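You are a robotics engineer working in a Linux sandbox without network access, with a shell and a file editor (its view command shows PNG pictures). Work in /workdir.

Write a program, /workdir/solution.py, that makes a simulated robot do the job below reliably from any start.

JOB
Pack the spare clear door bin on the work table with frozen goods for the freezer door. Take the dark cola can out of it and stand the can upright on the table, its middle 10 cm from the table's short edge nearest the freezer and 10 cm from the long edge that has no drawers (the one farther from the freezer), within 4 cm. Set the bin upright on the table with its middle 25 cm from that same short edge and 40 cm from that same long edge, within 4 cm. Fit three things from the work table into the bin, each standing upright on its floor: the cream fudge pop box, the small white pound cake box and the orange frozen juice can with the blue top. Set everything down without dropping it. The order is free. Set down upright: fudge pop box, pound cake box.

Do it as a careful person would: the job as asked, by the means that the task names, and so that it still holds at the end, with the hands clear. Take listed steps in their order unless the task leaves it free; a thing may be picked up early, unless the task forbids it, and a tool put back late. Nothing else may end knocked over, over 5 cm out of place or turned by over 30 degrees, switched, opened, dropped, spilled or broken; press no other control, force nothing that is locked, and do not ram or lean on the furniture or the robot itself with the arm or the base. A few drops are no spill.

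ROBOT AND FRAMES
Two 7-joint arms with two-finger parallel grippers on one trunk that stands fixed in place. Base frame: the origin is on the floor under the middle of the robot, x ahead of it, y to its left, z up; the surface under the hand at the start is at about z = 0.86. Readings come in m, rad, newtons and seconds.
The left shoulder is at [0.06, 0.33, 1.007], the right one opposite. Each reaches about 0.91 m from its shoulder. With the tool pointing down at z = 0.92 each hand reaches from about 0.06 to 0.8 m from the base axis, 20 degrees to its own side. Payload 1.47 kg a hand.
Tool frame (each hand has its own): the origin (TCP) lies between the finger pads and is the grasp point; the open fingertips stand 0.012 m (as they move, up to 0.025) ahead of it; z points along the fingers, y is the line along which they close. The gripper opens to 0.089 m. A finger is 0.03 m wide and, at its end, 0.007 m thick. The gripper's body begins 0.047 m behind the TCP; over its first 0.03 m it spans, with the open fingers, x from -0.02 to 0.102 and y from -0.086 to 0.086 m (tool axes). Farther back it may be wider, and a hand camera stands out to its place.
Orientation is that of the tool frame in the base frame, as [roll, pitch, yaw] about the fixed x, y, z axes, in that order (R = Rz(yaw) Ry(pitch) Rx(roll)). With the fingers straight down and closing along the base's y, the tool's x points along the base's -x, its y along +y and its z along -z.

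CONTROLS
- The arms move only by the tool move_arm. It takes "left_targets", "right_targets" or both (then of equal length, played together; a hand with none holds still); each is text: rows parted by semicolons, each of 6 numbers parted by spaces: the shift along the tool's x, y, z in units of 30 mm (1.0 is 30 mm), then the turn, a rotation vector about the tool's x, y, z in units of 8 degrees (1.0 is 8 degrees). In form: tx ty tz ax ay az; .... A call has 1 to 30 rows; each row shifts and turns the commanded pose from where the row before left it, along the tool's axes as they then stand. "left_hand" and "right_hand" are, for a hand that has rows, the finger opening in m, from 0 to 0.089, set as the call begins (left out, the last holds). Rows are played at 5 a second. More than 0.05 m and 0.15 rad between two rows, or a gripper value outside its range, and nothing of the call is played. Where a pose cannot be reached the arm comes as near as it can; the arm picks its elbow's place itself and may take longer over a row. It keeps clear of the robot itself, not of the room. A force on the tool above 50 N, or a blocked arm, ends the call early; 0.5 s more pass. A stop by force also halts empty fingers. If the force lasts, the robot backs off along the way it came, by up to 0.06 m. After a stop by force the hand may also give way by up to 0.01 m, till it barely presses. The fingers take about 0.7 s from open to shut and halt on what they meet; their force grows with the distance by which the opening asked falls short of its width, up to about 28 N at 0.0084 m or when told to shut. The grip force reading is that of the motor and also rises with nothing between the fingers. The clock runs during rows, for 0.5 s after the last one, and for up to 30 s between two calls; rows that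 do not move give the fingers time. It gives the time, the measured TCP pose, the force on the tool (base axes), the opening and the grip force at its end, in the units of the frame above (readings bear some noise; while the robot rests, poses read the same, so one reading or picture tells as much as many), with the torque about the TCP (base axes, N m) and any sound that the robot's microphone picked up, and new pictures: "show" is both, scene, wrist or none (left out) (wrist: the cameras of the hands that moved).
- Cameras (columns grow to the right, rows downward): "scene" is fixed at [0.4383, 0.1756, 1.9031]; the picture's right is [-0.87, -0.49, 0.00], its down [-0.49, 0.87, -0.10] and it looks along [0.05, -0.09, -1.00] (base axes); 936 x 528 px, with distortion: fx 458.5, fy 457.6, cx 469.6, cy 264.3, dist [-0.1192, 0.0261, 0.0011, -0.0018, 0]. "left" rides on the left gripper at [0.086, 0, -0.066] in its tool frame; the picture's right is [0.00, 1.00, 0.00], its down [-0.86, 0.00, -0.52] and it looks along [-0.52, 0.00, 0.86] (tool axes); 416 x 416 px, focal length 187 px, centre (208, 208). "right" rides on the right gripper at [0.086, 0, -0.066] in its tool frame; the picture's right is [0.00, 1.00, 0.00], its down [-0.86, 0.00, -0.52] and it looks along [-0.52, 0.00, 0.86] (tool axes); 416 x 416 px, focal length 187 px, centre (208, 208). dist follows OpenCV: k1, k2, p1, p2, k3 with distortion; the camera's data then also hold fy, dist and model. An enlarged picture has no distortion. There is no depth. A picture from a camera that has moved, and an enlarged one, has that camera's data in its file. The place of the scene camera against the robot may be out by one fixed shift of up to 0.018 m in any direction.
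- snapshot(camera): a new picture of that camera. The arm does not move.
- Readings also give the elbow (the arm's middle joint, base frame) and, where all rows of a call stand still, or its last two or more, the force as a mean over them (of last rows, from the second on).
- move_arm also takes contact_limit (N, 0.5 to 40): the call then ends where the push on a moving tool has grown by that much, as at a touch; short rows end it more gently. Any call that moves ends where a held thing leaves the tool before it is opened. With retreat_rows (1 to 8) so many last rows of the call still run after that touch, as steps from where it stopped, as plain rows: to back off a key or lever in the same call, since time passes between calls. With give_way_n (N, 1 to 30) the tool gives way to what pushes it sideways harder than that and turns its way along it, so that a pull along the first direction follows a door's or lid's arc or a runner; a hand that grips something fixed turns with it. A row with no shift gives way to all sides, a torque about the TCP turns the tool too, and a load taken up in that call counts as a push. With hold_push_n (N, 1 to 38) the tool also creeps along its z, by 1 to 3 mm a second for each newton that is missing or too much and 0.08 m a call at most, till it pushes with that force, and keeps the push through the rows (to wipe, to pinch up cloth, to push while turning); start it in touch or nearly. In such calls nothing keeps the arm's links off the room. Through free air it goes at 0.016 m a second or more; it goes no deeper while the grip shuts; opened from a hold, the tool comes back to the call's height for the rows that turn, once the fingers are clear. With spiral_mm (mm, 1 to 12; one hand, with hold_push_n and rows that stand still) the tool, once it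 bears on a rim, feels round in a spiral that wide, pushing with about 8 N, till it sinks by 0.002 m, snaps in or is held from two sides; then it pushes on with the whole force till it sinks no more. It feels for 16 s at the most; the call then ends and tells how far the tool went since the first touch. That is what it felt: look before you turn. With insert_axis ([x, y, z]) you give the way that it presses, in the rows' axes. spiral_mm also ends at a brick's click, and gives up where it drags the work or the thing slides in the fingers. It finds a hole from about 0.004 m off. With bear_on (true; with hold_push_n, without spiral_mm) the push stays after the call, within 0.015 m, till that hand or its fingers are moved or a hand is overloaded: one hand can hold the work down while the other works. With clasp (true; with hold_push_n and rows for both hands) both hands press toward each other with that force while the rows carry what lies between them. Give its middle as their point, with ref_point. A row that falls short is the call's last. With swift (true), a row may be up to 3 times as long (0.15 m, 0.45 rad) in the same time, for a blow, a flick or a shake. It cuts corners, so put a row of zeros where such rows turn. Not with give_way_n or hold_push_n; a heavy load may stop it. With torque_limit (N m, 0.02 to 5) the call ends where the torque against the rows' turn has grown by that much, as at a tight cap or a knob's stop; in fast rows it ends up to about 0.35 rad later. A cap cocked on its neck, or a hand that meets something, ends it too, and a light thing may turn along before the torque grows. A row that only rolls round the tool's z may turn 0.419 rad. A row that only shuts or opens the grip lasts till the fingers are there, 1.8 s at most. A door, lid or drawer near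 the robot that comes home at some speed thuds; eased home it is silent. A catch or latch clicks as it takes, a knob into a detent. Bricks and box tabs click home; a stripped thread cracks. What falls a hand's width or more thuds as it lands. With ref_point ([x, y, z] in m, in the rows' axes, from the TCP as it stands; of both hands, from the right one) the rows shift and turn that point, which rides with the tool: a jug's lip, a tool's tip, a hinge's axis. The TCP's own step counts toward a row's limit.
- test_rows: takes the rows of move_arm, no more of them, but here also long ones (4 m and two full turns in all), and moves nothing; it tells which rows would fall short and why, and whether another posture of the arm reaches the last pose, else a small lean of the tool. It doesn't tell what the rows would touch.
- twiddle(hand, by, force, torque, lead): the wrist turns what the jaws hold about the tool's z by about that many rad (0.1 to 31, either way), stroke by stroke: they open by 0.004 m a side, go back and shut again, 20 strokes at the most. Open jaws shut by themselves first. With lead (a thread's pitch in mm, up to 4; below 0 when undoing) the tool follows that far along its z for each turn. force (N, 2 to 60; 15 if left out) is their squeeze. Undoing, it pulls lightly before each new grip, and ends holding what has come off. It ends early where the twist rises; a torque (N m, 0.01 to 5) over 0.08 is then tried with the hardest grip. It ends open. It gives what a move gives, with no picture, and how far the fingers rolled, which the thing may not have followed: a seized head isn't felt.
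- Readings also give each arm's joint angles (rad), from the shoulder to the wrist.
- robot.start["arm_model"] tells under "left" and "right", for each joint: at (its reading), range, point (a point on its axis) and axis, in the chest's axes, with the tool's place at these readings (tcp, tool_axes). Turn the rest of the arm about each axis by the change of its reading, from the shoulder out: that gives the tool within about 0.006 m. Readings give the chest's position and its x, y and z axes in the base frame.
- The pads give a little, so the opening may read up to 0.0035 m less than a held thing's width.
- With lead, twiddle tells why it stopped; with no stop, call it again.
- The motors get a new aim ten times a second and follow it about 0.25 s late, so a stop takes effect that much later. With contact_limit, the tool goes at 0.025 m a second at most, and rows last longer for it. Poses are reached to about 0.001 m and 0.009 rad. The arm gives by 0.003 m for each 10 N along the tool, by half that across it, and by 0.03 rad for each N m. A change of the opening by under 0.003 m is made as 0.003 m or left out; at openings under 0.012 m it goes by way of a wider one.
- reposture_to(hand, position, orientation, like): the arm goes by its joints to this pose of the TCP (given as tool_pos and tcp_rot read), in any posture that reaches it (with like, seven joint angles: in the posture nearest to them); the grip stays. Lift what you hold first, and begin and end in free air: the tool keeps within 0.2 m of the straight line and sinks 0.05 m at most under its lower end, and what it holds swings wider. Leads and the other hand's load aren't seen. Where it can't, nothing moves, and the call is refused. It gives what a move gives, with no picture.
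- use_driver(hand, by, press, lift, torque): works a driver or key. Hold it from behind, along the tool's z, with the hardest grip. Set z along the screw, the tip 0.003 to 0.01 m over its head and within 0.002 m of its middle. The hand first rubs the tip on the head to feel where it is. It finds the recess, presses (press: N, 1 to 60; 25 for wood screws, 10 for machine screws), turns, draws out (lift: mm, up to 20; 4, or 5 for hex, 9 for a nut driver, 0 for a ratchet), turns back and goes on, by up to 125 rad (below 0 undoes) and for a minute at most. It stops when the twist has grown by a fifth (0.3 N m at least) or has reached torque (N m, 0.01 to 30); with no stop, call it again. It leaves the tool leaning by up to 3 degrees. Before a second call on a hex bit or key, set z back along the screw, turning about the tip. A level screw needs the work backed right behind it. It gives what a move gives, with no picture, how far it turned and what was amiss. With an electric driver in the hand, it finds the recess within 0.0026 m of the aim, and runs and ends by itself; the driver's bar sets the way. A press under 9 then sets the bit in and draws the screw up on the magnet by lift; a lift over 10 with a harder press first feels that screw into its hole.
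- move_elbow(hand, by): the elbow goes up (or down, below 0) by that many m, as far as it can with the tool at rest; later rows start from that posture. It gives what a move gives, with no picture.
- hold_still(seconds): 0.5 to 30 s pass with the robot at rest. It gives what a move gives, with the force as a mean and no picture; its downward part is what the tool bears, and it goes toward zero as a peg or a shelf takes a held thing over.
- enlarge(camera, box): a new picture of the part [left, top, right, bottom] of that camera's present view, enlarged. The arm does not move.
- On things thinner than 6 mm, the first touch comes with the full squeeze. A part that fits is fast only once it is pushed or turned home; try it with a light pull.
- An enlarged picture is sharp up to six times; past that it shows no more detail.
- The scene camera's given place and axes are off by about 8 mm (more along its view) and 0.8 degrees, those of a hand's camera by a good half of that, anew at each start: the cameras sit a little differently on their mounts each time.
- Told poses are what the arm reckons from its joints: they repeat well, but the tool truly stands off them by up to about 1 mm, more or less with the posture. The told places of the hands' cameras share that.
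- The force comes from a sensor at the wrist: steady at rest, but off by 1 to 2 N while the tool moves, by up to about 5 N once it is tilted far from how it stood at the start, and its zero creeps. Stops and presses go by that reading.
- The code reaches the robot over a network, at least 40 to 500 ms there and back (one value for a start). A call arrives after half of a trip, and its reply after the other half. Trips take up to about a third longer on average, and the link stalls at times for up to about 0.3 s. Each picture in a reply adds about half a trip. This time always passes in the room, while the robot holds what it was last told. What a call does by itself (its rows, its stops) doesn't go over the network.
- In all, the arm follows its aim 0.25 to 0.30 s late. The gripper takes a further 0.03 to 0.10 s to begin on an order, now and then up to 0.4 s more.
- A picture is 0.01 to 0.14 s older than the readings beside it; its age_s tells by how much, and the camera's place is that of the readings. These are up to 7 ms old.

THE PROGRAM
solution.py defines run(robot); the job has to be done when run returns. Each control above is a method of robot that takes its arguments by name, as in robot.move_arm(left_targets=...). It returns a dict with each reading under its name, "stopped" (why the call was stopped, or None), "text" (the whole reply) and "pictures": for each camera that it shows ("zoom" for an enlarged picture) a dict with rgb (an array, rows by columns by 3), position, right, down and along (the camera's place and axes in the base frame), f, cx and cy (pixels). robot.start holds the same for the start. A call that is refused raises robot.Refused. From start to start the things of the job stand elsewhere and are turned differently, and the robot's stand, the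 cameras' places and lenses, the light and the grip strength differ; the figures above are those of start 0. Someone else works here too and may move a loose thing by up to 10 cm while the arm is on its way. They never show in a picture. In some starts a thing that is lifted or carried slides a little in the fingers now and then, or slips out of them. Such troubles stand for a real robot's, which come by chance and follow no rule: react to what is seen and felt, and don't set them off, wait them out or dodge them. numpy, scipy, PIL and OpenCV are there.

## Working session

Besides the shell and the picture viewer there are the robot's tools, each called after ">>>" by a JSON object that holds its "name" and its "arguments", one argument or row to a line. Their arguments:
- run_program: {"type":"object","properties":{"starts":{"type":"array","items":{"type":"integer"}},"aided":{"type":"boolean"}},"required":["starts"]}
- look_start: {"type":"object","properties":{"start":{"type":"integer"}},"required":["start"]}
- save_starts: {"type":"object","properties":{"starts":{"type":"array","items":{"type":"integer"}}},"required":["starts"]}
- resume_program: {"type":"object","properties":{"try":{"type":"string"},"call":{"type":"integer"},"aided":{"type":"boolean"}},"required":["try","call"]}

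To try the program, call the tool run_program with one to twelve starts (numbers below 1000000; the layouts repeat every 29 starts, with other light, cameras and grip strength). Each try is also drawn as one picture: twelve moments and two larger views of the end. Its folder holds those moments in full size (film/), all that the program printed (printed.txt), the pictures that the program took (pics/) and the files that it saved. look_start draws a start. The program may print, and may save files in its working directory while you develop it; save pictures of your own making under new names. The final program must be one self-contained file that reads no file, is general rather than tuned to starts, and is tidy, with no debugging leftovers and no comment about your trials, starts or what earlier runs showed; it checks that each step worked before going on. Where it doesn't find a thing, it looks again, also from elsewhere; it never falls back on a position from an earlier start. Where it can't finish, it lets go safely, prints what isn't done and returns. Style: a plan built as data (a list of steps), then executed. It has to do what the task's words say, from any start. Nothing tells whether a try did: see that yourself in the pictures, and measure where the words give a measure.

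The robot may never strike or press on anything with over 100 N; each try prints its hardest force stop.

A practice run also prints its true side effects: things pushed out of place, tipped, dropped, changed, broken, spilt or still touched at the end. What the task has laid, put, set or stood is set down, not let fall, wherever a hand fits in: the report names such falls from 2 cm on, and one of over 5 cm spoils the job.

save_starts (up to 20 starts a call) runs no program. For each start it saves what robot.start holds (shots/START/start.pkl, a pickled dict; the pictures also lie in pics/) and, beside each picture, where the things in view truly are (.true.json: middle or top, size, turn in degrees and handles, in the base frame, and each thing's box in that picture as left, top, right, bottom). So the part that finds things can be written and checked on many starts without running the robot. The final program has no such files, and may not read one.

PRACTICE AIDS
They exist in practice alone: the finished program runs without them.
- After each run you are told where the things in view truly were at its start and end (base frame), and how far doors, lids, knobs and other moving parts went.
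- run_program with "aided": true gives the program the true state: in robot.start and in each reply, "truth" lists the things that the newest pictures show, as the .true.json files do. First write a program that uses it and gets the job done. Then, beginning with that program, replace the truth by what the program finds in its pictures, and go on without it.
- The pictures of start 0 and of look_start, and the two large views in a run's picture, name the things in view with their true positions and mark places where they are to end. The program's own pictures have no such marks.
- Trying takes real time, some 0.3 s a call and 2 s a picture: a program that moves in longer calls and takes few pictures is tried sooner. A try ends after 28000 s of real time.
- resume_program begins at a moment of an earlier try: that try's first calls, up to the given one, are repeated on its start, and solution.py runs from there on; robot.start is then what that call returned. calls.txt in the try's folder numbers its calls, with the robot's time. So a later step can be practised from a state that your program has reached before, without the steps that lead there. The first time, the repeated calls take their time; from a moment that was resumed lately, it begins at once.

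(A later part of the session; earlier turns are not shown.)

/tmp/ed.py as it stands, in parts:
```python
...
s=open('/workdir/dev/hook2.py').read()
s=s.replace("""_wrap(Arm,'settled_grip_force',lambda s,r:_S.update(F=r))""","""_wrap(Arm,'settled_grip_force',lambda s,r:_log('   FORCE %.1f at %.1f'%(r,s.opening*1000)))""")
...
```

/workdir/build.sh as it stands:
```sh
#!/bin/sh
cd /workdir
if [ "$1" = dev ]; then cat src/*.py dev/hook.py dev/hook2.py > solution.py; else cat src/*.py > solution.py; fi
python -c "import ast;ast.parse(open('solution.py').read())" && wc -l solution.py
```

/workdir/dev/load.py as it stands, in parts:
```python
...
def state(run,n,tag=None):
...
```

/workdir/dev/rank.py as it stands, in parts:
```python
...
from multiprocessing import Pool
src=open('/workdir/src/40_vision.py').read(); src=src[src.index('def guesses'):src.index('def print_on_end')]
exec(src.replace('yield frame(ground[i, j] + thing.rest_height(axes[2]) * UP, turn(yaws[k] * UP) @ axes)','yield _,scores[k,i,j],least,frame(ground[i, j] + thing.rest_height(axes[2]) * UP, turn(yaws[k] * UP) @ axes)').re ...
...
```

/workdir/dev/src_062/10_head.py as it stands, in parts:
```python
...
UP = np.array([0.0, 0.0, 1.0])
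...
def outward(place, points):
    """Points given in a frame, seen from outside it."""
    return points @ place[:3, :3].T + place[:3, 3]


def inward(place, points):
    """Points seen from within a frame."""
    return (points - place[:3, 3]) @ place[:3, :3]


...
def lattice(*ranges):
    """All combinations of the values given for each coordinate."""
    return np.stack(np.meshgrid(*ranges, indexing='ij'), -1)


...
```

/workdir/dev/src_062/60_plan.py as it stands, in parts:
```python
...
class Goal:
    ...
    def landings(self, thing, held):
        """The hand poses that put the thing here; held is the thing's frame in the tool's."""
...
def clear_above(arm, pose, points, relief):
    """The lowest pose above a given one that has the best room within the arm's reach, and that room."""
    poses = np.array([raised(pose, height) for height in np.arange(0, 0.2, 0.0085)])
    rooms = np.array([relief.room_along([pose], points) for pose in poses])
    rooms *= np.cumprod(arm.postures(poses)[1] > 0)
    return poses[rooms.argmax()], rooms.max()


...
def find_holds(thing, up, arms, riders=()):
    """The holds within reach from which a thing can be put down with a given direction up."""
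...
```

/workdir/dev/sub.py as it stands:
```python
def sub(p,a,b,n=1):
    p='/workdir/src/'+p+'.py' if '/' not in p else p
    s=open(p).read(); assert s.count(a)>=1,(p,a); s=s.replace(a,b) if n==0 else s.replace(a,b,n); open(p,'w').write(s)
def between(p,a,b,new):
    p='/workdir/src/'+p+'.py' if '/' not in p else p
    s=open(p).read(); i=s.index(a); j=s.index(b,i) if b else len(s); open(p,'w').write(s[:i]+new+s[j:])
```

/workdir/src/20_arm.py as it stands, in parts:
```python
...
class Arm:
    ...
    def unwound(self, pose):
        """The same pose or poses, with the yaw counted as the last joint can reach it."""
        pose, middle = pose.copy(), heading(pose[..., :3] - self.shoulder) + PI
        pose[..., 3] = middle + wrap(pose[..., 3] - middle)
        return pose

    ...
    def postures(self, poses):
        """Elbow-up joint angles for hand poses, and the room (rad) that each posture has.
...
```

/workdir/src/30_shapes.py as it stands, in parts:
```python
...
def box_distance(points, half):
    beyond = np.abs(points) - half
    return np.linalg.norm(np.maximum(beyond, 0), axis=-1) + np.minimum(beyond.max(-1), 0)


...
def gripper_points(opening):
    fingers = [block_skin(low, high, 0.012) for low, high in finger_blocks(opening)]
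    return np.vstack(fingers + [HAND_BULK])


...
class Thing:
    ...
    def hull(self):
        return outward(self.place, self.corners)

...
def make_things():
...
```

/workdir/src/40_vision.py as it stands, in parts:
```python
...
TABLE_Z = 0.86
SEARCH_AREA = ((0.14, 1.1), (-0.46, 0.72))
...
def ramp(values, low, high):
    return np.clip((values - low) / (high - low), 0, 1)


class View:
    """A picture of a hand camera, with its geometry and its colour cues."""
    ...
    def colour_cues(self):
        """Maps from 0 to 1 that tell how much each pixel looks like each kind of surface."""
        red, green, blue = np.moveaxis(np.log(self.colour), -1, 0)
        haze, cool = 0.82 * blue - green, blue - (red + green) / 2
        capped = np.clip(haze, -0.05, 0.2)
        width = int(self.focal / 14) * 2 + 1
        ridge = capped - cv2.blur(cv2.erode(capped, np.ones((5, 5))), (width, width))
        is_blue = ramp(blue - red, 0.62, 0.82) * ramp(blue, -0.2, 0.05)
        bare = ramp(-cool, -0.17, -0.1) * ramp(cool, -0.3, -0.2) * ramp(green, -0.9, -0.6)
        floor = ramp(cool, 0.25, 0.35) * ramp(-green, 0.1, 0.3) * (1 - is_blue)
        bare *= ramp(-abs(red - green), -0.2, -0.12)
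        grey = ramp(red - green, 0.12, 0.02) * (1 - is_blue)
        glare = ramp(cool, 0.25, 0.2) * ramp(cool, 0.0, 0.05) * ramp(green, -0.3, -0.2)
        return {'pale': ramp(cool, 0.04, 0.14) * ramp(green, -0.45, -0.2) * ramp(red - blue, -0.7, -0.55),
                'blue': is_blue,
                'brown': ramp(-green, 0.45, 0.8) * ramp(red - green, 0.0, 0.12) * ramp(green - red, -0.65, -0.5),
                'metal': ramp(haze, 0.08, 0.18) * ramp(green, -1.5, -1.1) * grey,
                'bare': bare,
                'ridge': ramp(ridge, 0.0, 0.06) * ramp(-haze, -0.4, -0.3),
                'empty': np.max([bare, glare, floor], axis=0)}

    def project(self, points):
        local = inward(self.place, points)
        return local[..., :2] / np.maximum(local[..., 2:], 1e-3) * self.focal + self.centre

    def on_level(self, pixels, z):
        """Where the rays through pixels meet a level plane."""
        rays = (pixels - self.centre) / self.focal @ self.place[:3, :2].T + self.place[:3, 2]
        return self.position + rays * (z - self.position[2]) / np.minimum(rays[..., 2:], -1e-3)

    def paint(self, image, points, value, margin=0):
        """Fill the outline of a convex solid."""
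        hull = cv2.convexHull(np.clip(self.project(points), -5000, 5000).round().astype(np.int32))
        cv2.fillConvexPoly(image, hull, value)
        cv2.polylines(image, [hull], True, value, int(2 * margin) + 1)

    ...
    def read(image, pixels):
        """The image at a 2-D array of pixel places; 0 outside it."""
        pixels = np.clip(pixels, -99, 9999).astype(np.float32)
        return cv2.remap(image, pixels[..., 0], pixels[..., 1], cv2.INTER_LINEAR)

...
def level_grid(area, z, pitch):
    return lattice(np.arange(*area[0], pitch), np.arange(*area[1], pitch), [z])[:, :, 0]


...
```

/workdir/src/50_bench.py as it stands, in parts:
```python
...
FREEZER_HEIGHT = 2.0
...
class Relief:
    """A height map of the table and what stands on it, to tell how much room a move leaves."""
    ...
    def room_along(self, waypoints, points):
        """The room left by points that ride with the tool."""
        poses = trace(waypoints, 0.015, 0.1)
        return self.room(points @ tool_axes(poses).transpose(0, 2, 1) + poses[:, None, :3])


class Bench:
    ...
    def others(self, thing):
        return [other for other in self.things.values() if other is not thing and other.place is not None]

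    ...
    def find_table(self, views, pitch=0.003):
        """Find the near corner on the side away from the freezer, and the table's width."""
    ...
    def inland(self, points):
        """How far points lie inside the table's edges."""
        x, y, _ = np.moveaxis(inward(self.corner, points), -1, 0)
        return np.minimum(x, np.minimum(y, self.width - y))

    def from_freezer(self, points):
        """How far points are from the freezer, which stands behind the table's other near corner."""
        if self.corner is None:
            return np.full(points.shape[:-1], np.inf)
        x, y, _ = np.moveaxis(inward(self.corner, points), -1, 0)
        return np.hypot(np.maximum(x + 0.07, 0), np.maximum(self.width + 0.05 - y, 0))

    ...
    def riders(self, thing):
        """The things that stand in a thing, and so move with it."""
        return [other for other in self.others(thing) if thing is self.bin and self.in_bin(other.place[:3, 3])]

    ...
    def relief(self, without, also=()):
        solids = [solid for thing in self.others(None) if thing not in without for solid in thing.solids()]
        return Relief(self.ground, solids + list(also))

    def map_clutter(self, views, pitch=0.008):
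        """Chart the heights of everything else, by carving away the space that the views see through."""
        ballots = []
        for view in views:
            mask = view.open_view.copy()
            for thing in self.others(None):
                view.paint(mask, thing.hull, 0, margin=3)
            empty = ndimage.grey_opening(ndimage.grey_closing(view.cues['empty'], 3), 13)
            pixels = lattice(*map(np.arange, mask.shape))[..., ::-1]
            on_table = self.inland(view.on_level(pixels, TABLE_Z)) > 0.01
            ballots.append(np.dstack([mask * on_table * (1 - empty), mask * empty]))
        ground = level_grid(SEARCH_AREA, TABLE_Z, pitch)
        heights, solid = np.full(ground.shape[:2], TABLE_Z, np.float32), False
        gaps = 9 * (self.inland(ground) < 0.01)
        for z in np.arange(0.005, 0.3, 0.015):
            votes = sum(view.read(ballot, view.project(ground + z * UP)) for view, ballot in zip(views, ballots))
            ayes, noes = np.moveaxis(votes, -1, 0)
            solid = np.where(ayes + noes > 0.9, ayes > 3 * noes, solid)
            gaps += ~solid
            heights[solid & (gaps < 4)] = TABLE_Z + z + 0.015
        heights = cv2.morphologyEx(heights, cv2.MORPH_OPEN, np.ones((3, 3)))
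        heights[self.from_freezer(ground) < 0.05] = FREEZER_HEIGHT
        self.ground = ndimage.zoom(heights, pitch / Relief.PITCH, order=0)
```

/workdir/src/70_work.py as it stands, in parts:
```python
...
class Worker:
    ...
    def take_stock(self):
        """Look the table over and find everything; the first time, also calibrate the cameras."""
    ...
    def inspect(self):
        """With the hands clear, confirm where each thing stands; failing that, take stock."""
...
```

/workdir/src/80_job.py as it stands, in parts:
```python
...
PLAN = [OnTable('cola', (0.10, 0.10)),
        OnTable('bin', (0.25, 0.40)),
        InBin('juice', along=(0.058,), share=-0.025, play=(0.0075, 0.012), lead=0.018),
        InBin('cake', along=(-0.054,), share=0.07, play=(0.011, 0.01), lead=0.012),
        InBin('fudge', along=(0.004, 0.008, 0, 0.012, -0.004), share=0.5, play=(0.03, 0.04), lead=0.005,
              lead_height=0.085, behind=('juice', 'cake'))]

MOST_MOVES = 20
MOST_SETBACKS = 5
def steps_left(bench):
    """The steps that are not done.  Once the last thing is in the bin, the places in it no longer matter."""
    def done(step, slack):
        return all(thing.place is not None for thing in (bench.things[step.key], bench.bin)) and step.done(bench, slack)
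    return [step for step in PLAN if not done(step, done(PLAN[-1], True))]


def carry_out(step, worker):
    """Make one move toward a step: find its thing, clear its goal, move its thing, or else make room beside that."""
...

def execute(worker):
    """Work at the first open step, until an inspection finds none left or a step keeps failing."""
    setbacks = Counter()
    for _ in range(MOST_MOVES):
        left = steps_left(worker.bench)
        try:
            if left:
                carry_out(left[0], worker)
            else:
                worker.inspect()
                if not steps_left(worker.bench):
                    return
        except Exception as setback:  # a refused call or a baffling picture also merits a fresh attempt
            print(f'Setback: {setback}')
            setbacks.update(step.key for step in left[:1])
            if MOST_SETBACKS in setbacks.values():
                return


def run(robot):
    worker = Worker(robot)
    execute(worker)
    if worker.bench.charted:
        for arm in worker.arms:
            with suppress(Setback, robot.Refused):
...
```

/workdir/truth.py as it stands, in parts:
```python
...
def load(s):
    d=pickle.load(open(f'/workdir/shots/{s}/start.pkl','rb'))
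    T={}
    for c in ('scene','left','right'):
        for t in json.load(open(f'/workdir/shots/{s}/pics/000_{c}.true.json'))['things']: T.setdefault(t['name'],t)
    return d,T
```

```bash
cd /workdir && cat runs/065_start233/log.txt | cut -c1-170; cat > dev/x11.py <<'E'
exec(open('/workdir/dev/load.py').read()); sys.path.insert(0,'/workdir')
run=sys.argv[1]
V=pickle.load(open('/workdir/runs/%s/views.pkl'%run,'rb'))
w,rec=state(run,V[-1]['n']); b=w.bench
g=b.ground
im=np.clip((g-TABLE_Z)/0.2,0,1)*255
im=cv2.applyColorMap(im.astype(np.uint8),cv2.COLORMAP_JET)
for th in b.things.values():
    c=((th.hull[:,:2]-Relief.CORNER)/Relief.PITCH)[:,::-1].astype(np.int32)
    cv2.polylines(im,[cv2.convexHull(c)],True,(255,255,255),1)
im=cv2.resize(im[::-1,::-1],None,fx=1.5,fy=1.5,interpolation=cv2.INTER_NEAREST)
cv2.imwrite('/workdir/pics/relief.png',im)
np.set_printoptions(precision=3)
th=b.bin; print(th.place, b.riders(th))
holds=find_holds(th,UP,w.arms); print(len(holds))
goals=PLAN[1].goals(b)
for h in sorted(holds,key=lambda h:h.cost)[:14]:
    rel=w.relief(h.arm,[th])
    pts=np.vstack([gripper_points(h.width), outward(h.held, th.skin)])
    L=h.arm.unwound(goals[0].landings(th,h.held))[0]
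    print(h.arm.side,h.grip,rel.room_along([h.hover,h.grip],gripper_points(h.opening)),clear_above(h.arm,h.grip,pts,rel),clear_above(h.arm,L,pts,rel),h.arm.postures(L[None])[1])
E
python dev/x11.py 065_start233
```

```text
 26  47.3 locate door bin True err [-2.9 -0.9  0.   0.3] tilt 0/0 0.41/746 0.41/746 0.28/749 0.28/748 3.9s
 26  47.3 locate frozen juice can True err [-1.9 -1.   0.5  0. ] tilt 0/0 0.74/283 0.15/251 0.14/308 0.13/217 2.6s
 26  47.3 locate cola can True err [-2.3 -2.4 -0.5  0. ] tilt 0/0 0.65/372 0.32/74 0.30/79 0.28/94 2.7s
 26  47.3 locate fudge pop box True err [-1.5 -2.   0.5  0.8] tilt 0/0 0.70/355 0.38/326 0.35/380 0.31/353 3.0s
 26  47.3 locate pound cake box True err [-2.1 -0.6  0.5  0.2] tilt 0/0 0.78/262 0.30/266 0.27/93 0.27/302 2.8s
 26  47.3 PLAN cola can left [0.639, 0.098, 0.95, 2.749, 0.0] w 0.065 to [0.29, -0.07, 0.947, 2.749, 0.0] spot 1.1s
 31  73.2 locate cola can True err [-0.4 -1.2 -0.5  0. ] tilt 0/0 0.72/79 0.70/79 0.54/5 0.25/26 0.6s
 36  84.2 plan cola can left [0.641, 0.099, 0.95, 2.759, -0.0] w 0.065 to [0.297, -0.203, 0.947, 4.712, -0.0] GOAL 0.2s
 41  93.8 load cola can slid [-1.4 -0.5 -0.9] 0 deg err [-1.2 -0.9  0.1  0. ] tilt 0/0  0.76/43 w 0.0656 27.5N
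 41  93.8 plan cola can left [0.297, -0.203, 0.956, 4.712, -0.0] w 0.065 to [0.297, -0.202, 0.946, 4.712, 0.001] GOAL 0.1s
 46 100.9    touch [ 0.9 -0.6 12.6] [ 0.  -0.1 -2.4]
 53 107.3 refit cola can True err [-2.2 -0.6  0.5  0. ] tilt 0/0 0.71/102
 53 107.3 SETBACK in choose no way was found to move the door bin
 53 107.3 SETBACK in choose no way was found to move the door bin
 53 107.3 SETBACK in choose no way was found to move the door bin
 53 107.3 SETBACK in choose no way was found to move the door bin
 53 107.3 SETBACK in choose no way was found to move the door bin
[[ 1.    -0.005  0.     0.638]
 [ 0.005  1.     0.     0.099]
 [ 0.     0.     1.     0.86 ]
 [ 0.     0.     0.     1.   ]] []
84
left [0.573 0.099 0.944 1.576 0.   ] 0.022 (array([0.573, 0.099, 1.08 , 1.576, 0.   ]), np.float64(0.004)) (array([0.382, 0.096, 0.969, 1.571, 0.   ]), np.float64(0.022)) [0.479]
left [0.573 0.104 0.944 1.576 0.   ] 0.022 (array([0.573, 0.104, 1.08 , 1.576, 0.   ]), np.float64(0.004)) (array([0.382, 0.101, 0.969, 1.571, 0.   ]), np.float64(0.022)) [0.471]
left [0.573 0.109 0.944 1.576 0.   ] 0.022 (array([0.573, 0.109, 1.08 , 1.576, 0.   ]), np.float64(0.004)) (array([0.382, 0.106, 0.969, 1.571, 0.   ]), np.float64(0.022)) [0.463]
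left [0.573 0.099 0.954 1.576 0.   ] 0.022 (array([0.573, 0.099, 1.09 , 1.576, 0.   ]), np.float64(0.004)) (array([0.382, 0.096, 0.979, 1.571, 0.   ]), np.float64(0.022)) [0.469]
left [0.573 0.099 0.944 4.718 0.   ] 0.022 (array([0.573, 0.099, 1.08 , 4.718, 0.   ]), np.float64(0.004)) (array([0.382, 0.096, 0.969, 4.712, 0.   ]), np.float64(0.022)) [0.479]
left [0.573 0.104 0.954 1.576 0.   ] 0.022 (array([0.573, 0.104, 1.09 , 1.576, 0.   ]), np.float64(0.004)) (array([0.382, 0.101, 0.979, 1.571, 0.   ]), np.float64(0.022)) [0.461]
left [0.573 0.104 0.944 4.718 0.   ] 0.022 (array([0.573, 0.104, 1.08 , 4.718, 0.   ]), np.float64(0.004)) (array([0.382, 0.101, 0.969, 4.712, 0.   ]), np.float64(0.022)) [0.471]
left [0.573 0.109 0.954 1.576 0.   ] 0.022 (array([0.573, 0.109, 1.09 , 1.576, 0.   ]), np.float64(0.004)) (array([0.382, 0.106, 0.979, 1.571, 0.   ]), np.float64(0.022)) [0.453]
left [0.573 0.109 0.944 4.718 0.   ] 0.022 (array([0.573, 0.109, 1.08 , 4.718, 0.   ]), np.float64(0.004)) (array([0.382, 0.106, 0.969, 4.712, 0.   ]), np.float64(0.022)) [0.463]
left [0.573 0.099 0.954 4.718 0.   ] 0.022 (array([0.573, 0.099, 1.09 , 4.718, 0.   ]), np.float64(0.004)) (array([0.382, 0.096, 0.979, 4.712, 0.   ]), np.float64(0.022)) [0.469]
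left [0.573 0.104 0.954 4.718 0.   ] 0.022 (array([0.573, 0.104, 1.09 , 4.718, 0.   ]), np.float64(0.004)) (array([0.382, 0.101, 0.979, 4.712, 0.   ]), np.float64(0.022)) [0.461]
left [0.573 0.099 0.944 1.576 0.2  ] 0.022 (array([0.573, 0.099, 1.08 , 1.576, 0.2  ]), np.float64(0.004)) (array([0.382, 0.096, 0.969, 1.571, 0.2  ]), np.float64(0.022)) [0.572]
left [ 0.573  0.099  0.944  1.576 -0.2  ] 0.022 (array([ 0.573,  0.099,  1.08 ,  1.576, -0.2  ]), np.float64(0.004)) (array([ 0.382,  0.096,  0.969,  1.571, -0.2  ]), np.float64(0.022)) [0.423]
left [0.573 0.109 0.954 4.718 0.   ] 0.022 (array([0.573, 0.109, 1.09 , 4.718, 0.   ]), np.float64(0.004)) (array([0.382, 0.106, 0.979, 4.712, 0.   ]), np.float64(0.022)) [0.454]
```

View /workdir/pics/relief.png

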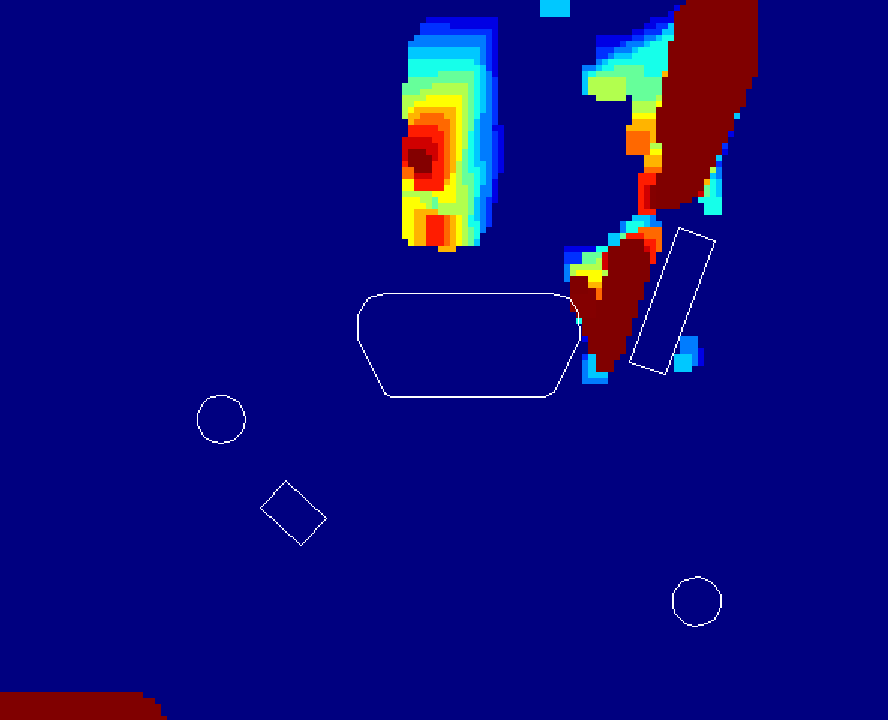

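```bash
cd /workdir && cat > dev/x12.py <<'E'
exec(open('/workdir/dev/load.py').read()); sys.path.insert(0,'/workdir')
run=sys.argv[1]
V=pickle.load(open('/workdir/runs/%s/views.pkl'%run,'rb'))
views=[View(*v) for v in V[0]['views']]
tiles=[]
for v in views:
    im=np.clip(v.rgb-10,0,255).astype(np.uint8)[...,::-1].copy()
    e=ndimage.grey_opening(ndimage.grey_closing(v.cues['empty'], 3), 13)
    im2=np.dstack([e*255]*3).astype(np.uint8)
    for z in (0,0.1,0.2):
        p=v.project(np.array([[0.68,-0.09,TABLE_Z+z]]))[0]
        for i in (im,im2): cv2.circle(i,tuple(np.clip(p,-999,999).astype(int).tolist()),3,(0,0,255),-1)
    tiles.append(cv2.resize(np.vstack([im,im2]),None,fx=.77,fy=.77))
while len(tiles)<10: tiles.append(tiles[0]*0)
cv2.imwrite('/workdir/pics/sv.png',np.vstack([np.hstack(tiles[:5]),np.hstack(tiles[5:])]))
E
python dev/x12.py 065_start233
```

```text
(no output)
```

View /workdir/pics/sv.png

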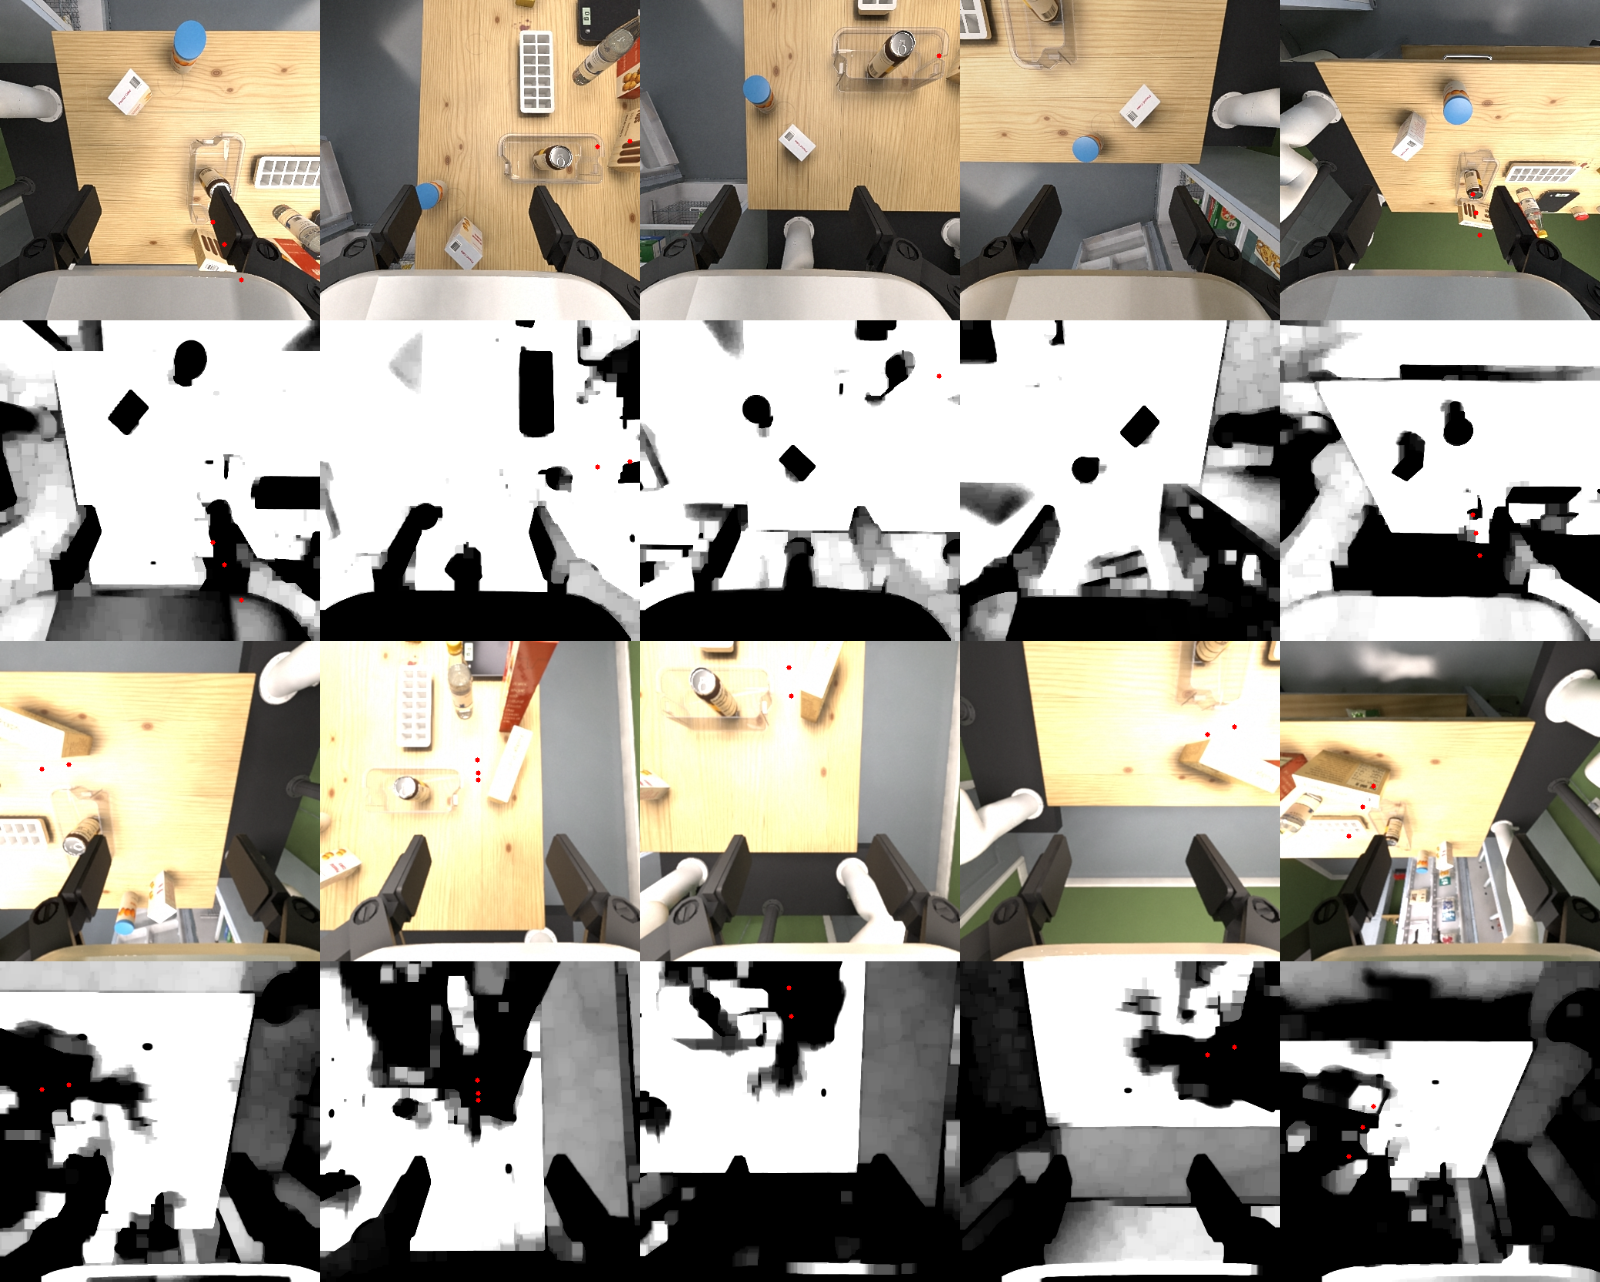

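```bash
cd /workdir && python - <<'E'
exec(open('dev/sub.py').read())
between('50_bench','    def map_clutter',None,'''    def ballot(self, view):
        """For each pixel, its votes for and against something unknown on its line of sight."""
        unknown, opaque = view.open_view.copy(), view.open_view.copy()
        for thing in self.others(None):
            view.paint(unknown, thing.hull, 0, margin=3)
        for thing in self.opaque():
            view.paint(opaque, thing.hull, 0, margin=3)
        empty = ndimage.grey_opening(ndimage.grey_closing(view.cues['empty'], 3), 13)
        pixels = lattice(*map(np.arange, empty.shape))[..., ::-1]
        on_table = self.inland(view.on_level(pixels, TABLE_Z)) > 0.01
        return np.dstack([unknown * on_table * (1 - view.cues['burnt']) * (1 - empty), opaque * empty])

    def map_clutter(self, views, pitch=0.008):
        """Chart the heights of everything else, by carving away the space that the views see through."""
        ballots, ground = [self.ballot(view) for view in views], level_grid(SEARCH_AREA, TABLE_Z, pitch)
        heights, solid = np.full(ground.shape[:2], TABLE_Z, np.float32), False
        gaps = 9 * (self.inland(ground) < 0.01)
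        for z in np.arange(0.005, 0.3, 0.015):
            votes = sum(view.read(ballot, view.project(ground + z * UP)) for view, ballot in zip(views, ballots))
            ayes, noes = np.moveaxis(votes, -1, 0)
            solid = np.where(ayes + noes > 0.9, ayes > 3 * noes, solid)
            gaps += ~solid
            heights[solid & (gaps < 4)] = TABLE_Z + z + 0.015
        for thing in self.others(None):
            heights[box_distance(inward(thing.place, ground + 0.02 * UP), thing.half) < 0.016] = TABLE_Z
        heights = cv2.morphologyEx(heights, cv2.MORPH_OPEN, np.ones((3, 3)))
        heights[self.from_freezer(ground) < 0.05] = FREEZER_HEIGHT
        self.ground = ndimage.zoom(heights, pitch / Relief.PITCH, order=0)
''')
sub('40_vision',"""                'bare': bare,
""","""                'bare': bare,
                'burnt': ramp(self.rgb[..., :2].min(2), 250, 260),
""")
E
cat > dev/x13.py <<'E'
# old vs new clutter maps, on all saved surveys
import sys,glob,pickle,os
from multiprocessing import Pool
import numpy as np, cv2
cv2.setNumThreads(1)
def mod(d):
    g={}; exec(''.join(open(f).read() for f in sorted(glob.glob(d+'/*.py'))),g); return g
M=[mod('/workdir/dev/src_062'),mod('/workdir/src')]
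def one(f):
    V=pickle.load(open(f,'rb'))
    if not V or len(V[0]['views'])<8: return None
    nxt=[x for x in V if x['n']>V[0]['n']]
    if not nxt: return None
    out=[]
    for g in M:
        b=g['Bench'](); views=[g['View'](*v) for v in V[0]['views']]; b.find_table(views)
        for k,p in nxt[0]['places'].items(): b.things[k].place=p
        b.map_clutter(views)
        out.append(dict(corner=b.corner,width=b.width,ground=b.ground,places=nxt[0]['places']))
    burnt=[float((v.cues['burnt']*v.open_view).mean()) for v in views]
    return f.split('/')[-2],out,(np.mean(burnt[:5]),np.mean(burnt[5:]))
seen={}
for f in sorted(glob.glob('/workdir/runs/0[4-9]*_start*/views.pkl')): seen[f.split('start')[1]]=f
with Pool(os.cpu_count()) as p: R=[r for r in p.map(one,list(seen.values())) if r]
pickle.dump(R,open('/workdir/dev/maps.pkl','wb'))
print(len(R))
E
nproc; time OMP_NUM_THREADS=1 python dev/x13.py
```

```text
2
71
real	2m26.099s
user	4m37.805s
sys	0m8.233s
```

```bash
cd /workdir && cat > dev/x14.py <<'E'
exec(open('/workdir/dev/load.py').read())
R=pickle.load(open('/workdir/dev/maps.pkl','rb'))
T=make_things()
def tile(s,name):
    im=cv2.applyColorMap((np.clip((s['ground']-TABLE_Z)/0.25,0,1)*255).astype(np.uint8),cv2.COLORMAP_JET)
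    for k,p in s['places'].items():
        if p is None: continue
        c=((outward(p,T[k].corners)[:,:2]-Relief.CORNER)/Relief.PITCH)[:,::-1].astype(np.int32)
        cv2.polylines(im,[cv2.convexHull(c)],True,(255,255,255),2)
    im=cv2.resize(im[::-1,::-1],None,fx=.4,fy=.4,interpolation=cv2.INTER_AREA)
    cv2.putText(im,name,(40,185),0,.45,(255,255,255),1); return im
R.sort(key=lambda r:-np.abs(r[1][0]['ground']-r[1][1]['ground']).sum())
print([(r[0][4:],np.round(r[2],2).tolist()) for r in sorted(R,key=lambda r:-max(r[2]))[:12]])
t=[np.hstack([tile(r[1][0],r[0]+' %.2f %.2f'%r[2]),tile(r[1][1],'new')]) for r in R[:18]]
cv2.imwrite('/workdir/pics/maps.png',np.vstack([np.hstack(t[i:i+3]) for i in range(0,18,3)]))
E
python dev/x14.py
```

```text
[('start233', [0.02, 0.34]), ('start36', [0.17, 0.02]), ('start41469', [0.17, 0.1]), ('start59', [0.16, 0.07]), ('start19', [0.15, 0.01]), ('start24', [0.06, 0.14]), ('start50', [0.14, 0.03]), ('start39', [0.12, 0.01]), ('start35', [0.01, 0.11]), ('start202018', [0.11, 0.03]), ('start32', [0.0, 0.1]), ('start45', [0.01, 0.1])]
```

View /workdir/pics/maps.png

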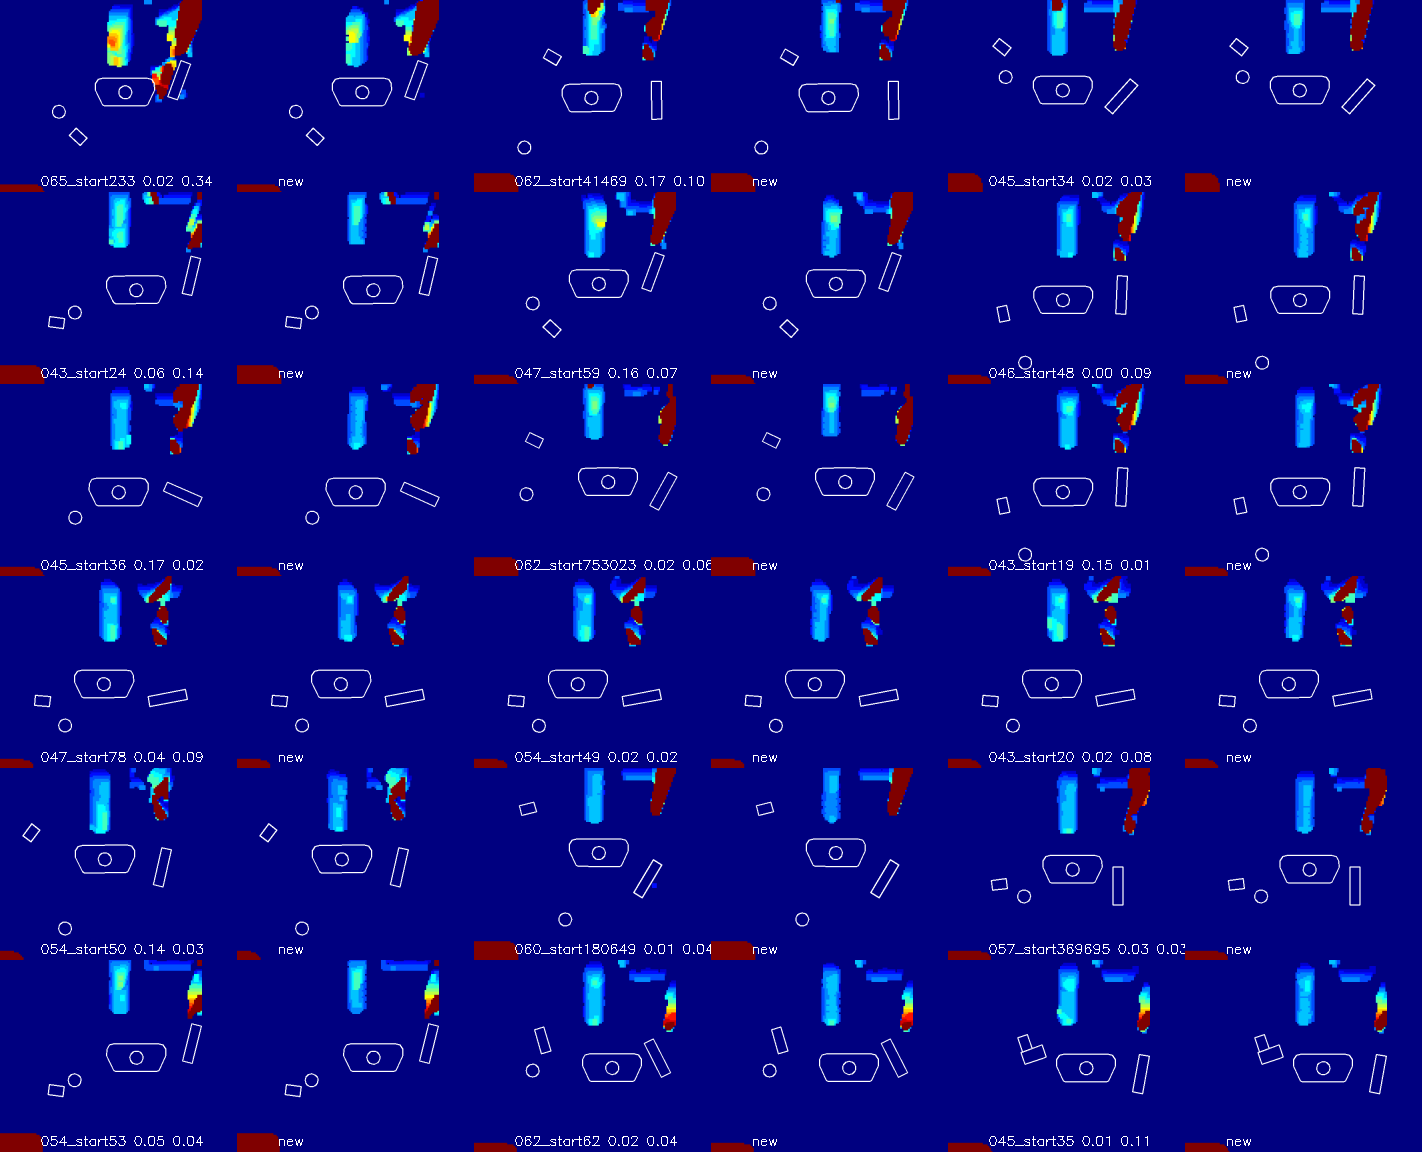

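```bash
cd /workdir && python - <<'E'
exec(open('dev/sub.py').read())
between('80_job','def execute','def run','''def execute(worker):
    """Work at the first open step, until an inspection finds none left or a step keeps failing."""
    setbacks, stuck = Counter(), False
    for _ in range(MOST_MOVES):
        left = steps_left(worker.bench)
        try:
            if stuck:
                stuck = False
                worker.take_stock()
            elif left:
                carry_out(left[0], worker)
            else:
                worker.inspect()
                if not steps_left(worker.bench):
                    return
        except Exception as setback:  # a refused call or a baffling picture also merits a fresh attempt
            print(f'Setback: {setback}')
            stuck = isinstance(setback, NoWay)
            setbacks.update(step.key for step in left[:1])
            if MOST_SETBACKS in setbacks.values():
                return


''')
sub('80_job','MOST_MOVES = 20','MOST_MOVES = 25')
E
./build.sh dev; ls shots | wc -l; du -sh shots runs; df -h /workdir | tail -1
```

```text
1922 solution.py
40
145M	shots
7.2G	runs
/dev/vda        252G  9.4G   72G  12% /
```

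>>> {"name": "save_starts", "arguments": {
  "starts": [1000,1001,1002,1003,1004,1005,1006,1007,1008,1009,1010,1011,1012,1013,1014,1015,1016,1017,1018,1019]
}}

```text
shots/1000: start.pkl, pics/000_scene.true.json, pics/000_right.true.json, pics/000_left.true.json
shots/1001: start.pkl, pics/000_scene.true.json, pics/000_right.true.json, pics/000_left.true.json
shots/1002: start.pkl, pics/000_scene.true.json, pics/000_right.true.json, pics/000_left.true.json
shots/1003: start.pkl, pics/000_scene.true.json, pics/000_right.true.json, pics/000_left.true.json
shots/1004: start.pkl, pics/000_scene.true.json, pics/000_right.true.json, pics/000_left.true.json
shots/1005: start.pkl, pics/000_scene.true.json, pics/000_right.true.json, pics/000_left.true.json
shots/1006: start.pkl, pics/000_scene.true.json, pics/000_right.true.json, pics/000_left.true.json
shots/1007: start.pkl, pics/000_scene.true.json, pics/000_right.true.json, pics/000_left.true.json
shots/1008: start.pkl, pics/000_scene.true.json, pics/000_right.true.json, pics/000_left.true.json
shots/1009: start.pkl, pics/000_scene.true.json, pics/000_right.true.json, pics/000_left.true.json
shots/1010: start.pkl, pics/000_scene.true.json, pics/000_right.true.json, pics/000_left.true.json
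shots/1011: start.pkl, pics/000_scene.true.json, pics/000_right.true.json, pics/000_left.true.json
shots/1012: start.pkl, pics/000_scene.true.json, pics/000_right.true.json, pics/000_left.true.json
shots/1013: start.pkl, pics/000_scene.true.json, pics/000_right.true.json, pics/000_left.true.json
shots/1014: start.pkl, pics/000_scene.true.json, pics/000_right.true.json, pics/000_left.true.json
shots/1015: start.pkl, pics/000_scene.true.json, pics/000_right.true.json, pics/000_left.true.json
shots/1016: start.pkl, pics/000_scene.true.json, pics/000_right.true.json, pics/000_left.true.json
shots/1017: start.pkl, pics/000_scene.true.json, pics/000_right.true.json, pics/000_left.true.json
shots/1018: start.pkl, pics/000_scene.true.json, pics/000_right.true.json, pics/000_left.true.json
shots/1019: start.pkl, pics/000_scene.true.json, pics/000_right.true.json, pics/000_left.true.json
```

>>> {"name": "save_starts", "arguments": {
  "starts": [1020,1021,1022,1023,1024,1025,1026,1027,1028,1029,1030,1031,1032,1033,1034,1035,1036,1037,1038,1039]
}}

```text
shots/1020: start.pkl, pics/000_scene.true.json, pics/000_right.true.json, pics/000_left.true.json
shots/1021: start.pkl, pics/000_scene.true.json, pics/000_right.true.json, pics/000_left.true.json
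shots/1022: start.pkl, pics/000_scene.true.json, pics/000_right.true.json, pics/000_left.true.json
shots/1023: start.pkl, pics/000_scene.true.json, pics/000_right.true.json, pics/000_left.true.json
shots/1024: start.pkl, pics/000_scene.true.json, pics/000_right.true.json, pics/000_left.true.json
shots/1025: start.pkl, pics/000_scene.true.json, pics/000_right.true.json, pics/000_left.true.json
shots/1026: start.pkl, pics/000_scene.true.json, pics/000_right.true.json, pics/000_left.true.json
shots/1027: start.pkl, pics/000_scene.true.json, pics/000_right.true.json, pics/000_left.true.json
shots/1028: start.pkl, pics/000_scene.true.json, pics/000_right.true.json, pics/000_left.true.json
shots/1029: start.pkl, pics/000_scene.true.json, pics/000_right.true.json, pics/000_left.true.json
shots/1030: start.pkl, pics/000_scene.true.json, pics/000_right.true.json, pics/000_left.true.json
shots/1031: start.pkl, pics/000_scene.true.json, pics/000_right.true.json, pics/000_left.true.json
shots/1032: start.pkl, pics/000_scene.true.json, pics/000_right.true.json, pics/000_left.true.json
shots/1033: start.pkl, pics/000_scene.true.json, pics/000_right.true.json, pics/000_left.true.json
shots/1034: start.pkl, pics/000_scene.true.json, pics/000_right.true.json, pics/000_left.true.json
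shots/1035: start.pkl, pics/000_scene.true.json, pics/000_right.true.json, pics/000_left.true.json
shots/1036: start.pkl, pics/000_scene.true.json, pics/000_right.true.json, pics/000_left.true.json
shots/1037: start.pkl, pics/000_scene.true.json, pics/000_right.true.json, pics/000_left.true.json
shots/1038: start.pkl, pics/000_scene.true.json, pics/000_right.true.json, pics/000_left.true.json
shots/1039: start.pkl, pics/000_scene.true.json, pics/000_right.true.json, pics/000_left.true.json
```

>>> {"name": "save_starts", "arguments": {
  "starts": [1040,1041,1042,1043,1044,1045,1046,1047,1048,1049,1050,1051,1052,1053,1054,1055,1056,1057,1058,1059]
}}

```text
shots/1040: start.pkl, pics/000_scene.true.json, pics/000_right.true.json, pics/000_left.true.json
shots/1041: start.pkl, pics/000_scene.true.json, pics/000_right.true.json, pics/000_left.true.json
shots/1042: start.pkl, pics/000_scene.true.json, pics/000_right.true.json, pics/000_left.true.json
shots/1043: start.pkl, pics/000_scene.true.json, pics/000_right.true.json, pics/000_left.true.json
shots/1044: start.pkl, pics/000_scene.true.json, pics/000_right.true.json, pics/000_left.true.json
shots/1045: start.pkl, pics/000_scene.true.json, pics/000_right.true.json, pics/000_left.true.json
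shots/1046: start.pkl, pics/000_scene.true.json, pics/000_right.true.json, pics/000_left.true.json
shots/1047: start.pkl, pics/000_scene.true.json, pics/000_right.true.json, pics/000_left.true.json
shots/1048: start.pkl, pics/000_scene.true.json, pics/000_right.true.json, pics/000_left.true.json
shots/1049: start.pkl, pics/000_scene.true.json, pics/000_right.true.json, pics/000_left.true.json
shots/1050: start.pkl, pics/000_scene.true.json, pics/000_right.true.json, pics/000_left.true.json
shots/1051: start.pkl, pics/000_scene.true.json, pics/000_right.true.json, pics/000_left.true.json
shots/1052: start.pkl, pics/000_scene.true.json, pics/000_right.true.json, pics/000_left.true.json
shots/1053: start.pkl, pics/000_scene.true.json, pics/000_right.true.json, pics/000_left.true.json
shots/1054: start.pkl, pics/000_scene.true.json, pics/000_right.true.json, pics/000_left.true.json
shots/1055: start.pkl, pics/000_scene.true.json, pics/000_right.true.json, pics/000_left.true.json
shots/1056: start.pkl, pics/000_scene.true.json, pics/000_right.true.json, pics/000_left.true.json
shots/1057: start.pkl, pics/000_scene.true.json, pics/000_right.true.json, pics/000_left.true.json
shots/1058: start.pkl, pics/000_scene.true.json, pics/000_right.true.json, pics/000_left.true.json
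shots/1059: start.pkl, pics/000_scene.true.json, pics/000_right.true.json, pics/000_left.true.json
```

>>> {"name": "save_starts", "arguments": {
  "starts": [1060,1061,1062,1063,1064,1065,1066,1067,1068,1069,1070,1071,1072,1073,1074,1075,1076,1077,1078,1079]
}}

```text
shots/1060: start.pkl, pics/000_scene.true.json, pics/000_right.true.json, pics/000_left.true.json
shots/1061: start.pkl, pics/000_scene.true.json, pics/000_right.true.json, pics/000_left.true.json
shots/1062: start.pkl, pics/000_scene.true.json, pics/000_right.true.json, pics/000_left.true.json
shots/1063: start.pkl, pics/000_scene.true.json, pics/000_right.true.json, pics/000_left.true.json
shots/1064: start.pkl, pics/000_scene.true.json, pics/000_right.true.json, pics/000_left.true.json
shots/1065: start.pkl, pics/000_scene.true.json, pics/000_right.true.json, pics/000_left.true.json
shots/1066: start.pkl, pics/000_scene.true.json, pics/000_right.true.json, pics/000_left.true.json
shots/1067: start.pkl, pics/000_scene.true.json, pics/000_right.true.json, pics/000_left.true.json
shots/1068: start.pkl, pics/000_scene.true.json, pics/000_right.true.json, pics/000_left.true.json
shots/1069: start.pkl, pics/000_scene.true.json, pics/000_right.true.json, pics/000_left.true.json
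shots/1070: start.pkl, pics/000_scene.true.json, pics/000_right.true.json, pics/000_left.true.json
shots/1071: start.pkl, pics/000_scene.true.json, pics/000_right.true.json, pics/000_left.true.json
shots/1072: start.pkl, pics/000_scene.true.json, pics/000_right.true.json, pics/000_left.true.json
shots/1073: start.pkl, pics/000_scene.true.json, pics/000_right.true.json, pics/000_left.true.json
shots/1074: start.pkl, pics/000_scene.true.json, pics/000_right.true.json, pics/000_left.true.json
shots/1075: start.pkl, pics/000_scene.true.json, pics/000_right.true.json, pics/000_left.true.json
shots/1076: start.pkl, pics/000_scene.true.json, pics/000_right.true.json, pics/000_left.true.json
shots/1077: start.pkl, pics/000_scene.true.json, pics/000_right.true.json, pics/000_left.true.json
shots/1078: start.pkl, pics/000_scene.true.json, pics/000_right.true.json, pics/000_left.true.json
shots/1079: start.pkl, pics/000_scene.true.json, pics/000_right.true.json, pics/000_left.true.json
```

>>> {"name": "save_starts", "arguments": {
  "starts": [1080,1081,1082,1083,1084,1085,1086,1087,1088,1089,1090,1091,1092,1093,1094,1095,1096,1097,1098,233]
}}

```text
shots/1080: start.pkl, pics/000_scene.true.json, pics/000_right.true.json, pics/000_left.true.json
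shots/1081: start.pkl, pics/000_scene.true.json, pics/000_right.true.json, pics/000_left.true.json
shots/1082: start.pkl, pics/000_scene.true.json, pics/000_right.true.json, pics/000_left.true.json
shots/1083: start.pkl, pics/000_scene.true.json, pics/000_right.true.json, pics/000_left.true.json
shots/1084: start.pkl, pics/000_scene.true.json, pics/000_right.true.json, pics/000_left.true.json
shots/1085: start.pkl, pics/000_scene.true.json, pics/000_right.true.json, pics/000_left.true.json
shots/1086: start.pkl, pics/000_scene.true.json, pics/000_right.true.json, pics/000_left.true.json
shots/1087: start.pkl, pics/000_scene.true.json, pics/000_right.true.json, pics/000_left.true.json
shots/1088: start.pkl, pics/000_scene.true.json, pics/000_right.true.json, pics/000_left.true.json
shots/1089: start.pkl, pics/000_scene.true.json, pics/000_right.true.json, pics/000_left.true.json
shots/1090: start.pkl, pics/000_scene.true.json, pics/000_right.true.json, pics/000_left.true.json
shots/1091: start.pkl, pics/000_scene.true.json, pics/000_right.true.json, pics/000_left.true.json
shots/1092: start.pkl, pics/000_scene.true.json, pics/000_right.true.json, pics/000_left.true.json
shots/1093: start.pkl, pics/000_scene.true.json, pics/000_right.true.json, pics/000_left.true.json
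shots/1094: start.pkl, pics/000_scene.true.json, pics/000_right.true.json, pics/000_left.true.json
shots/1095: start.pkl, pics/000_scene.true.json, pics/000_right.true.json, pics/000_left.true.json
shots/1096: start.pkl, pics/000_scene.true.json, pics/000_right.true.json, pics/000_left.true.json
shots/1097: start.pkl, pics/000_scene.true.json, pics/000_right.true.json, pics/000_left.true.json
shots/1098: start.pkl, pics/000_scene.true.json, pics/000_right.true.json, pics/000_left.true.json
shots/233: start.pkl, pics/000_scene.true.json, pics/000_right.true.json, pics/000_left.true.json
```

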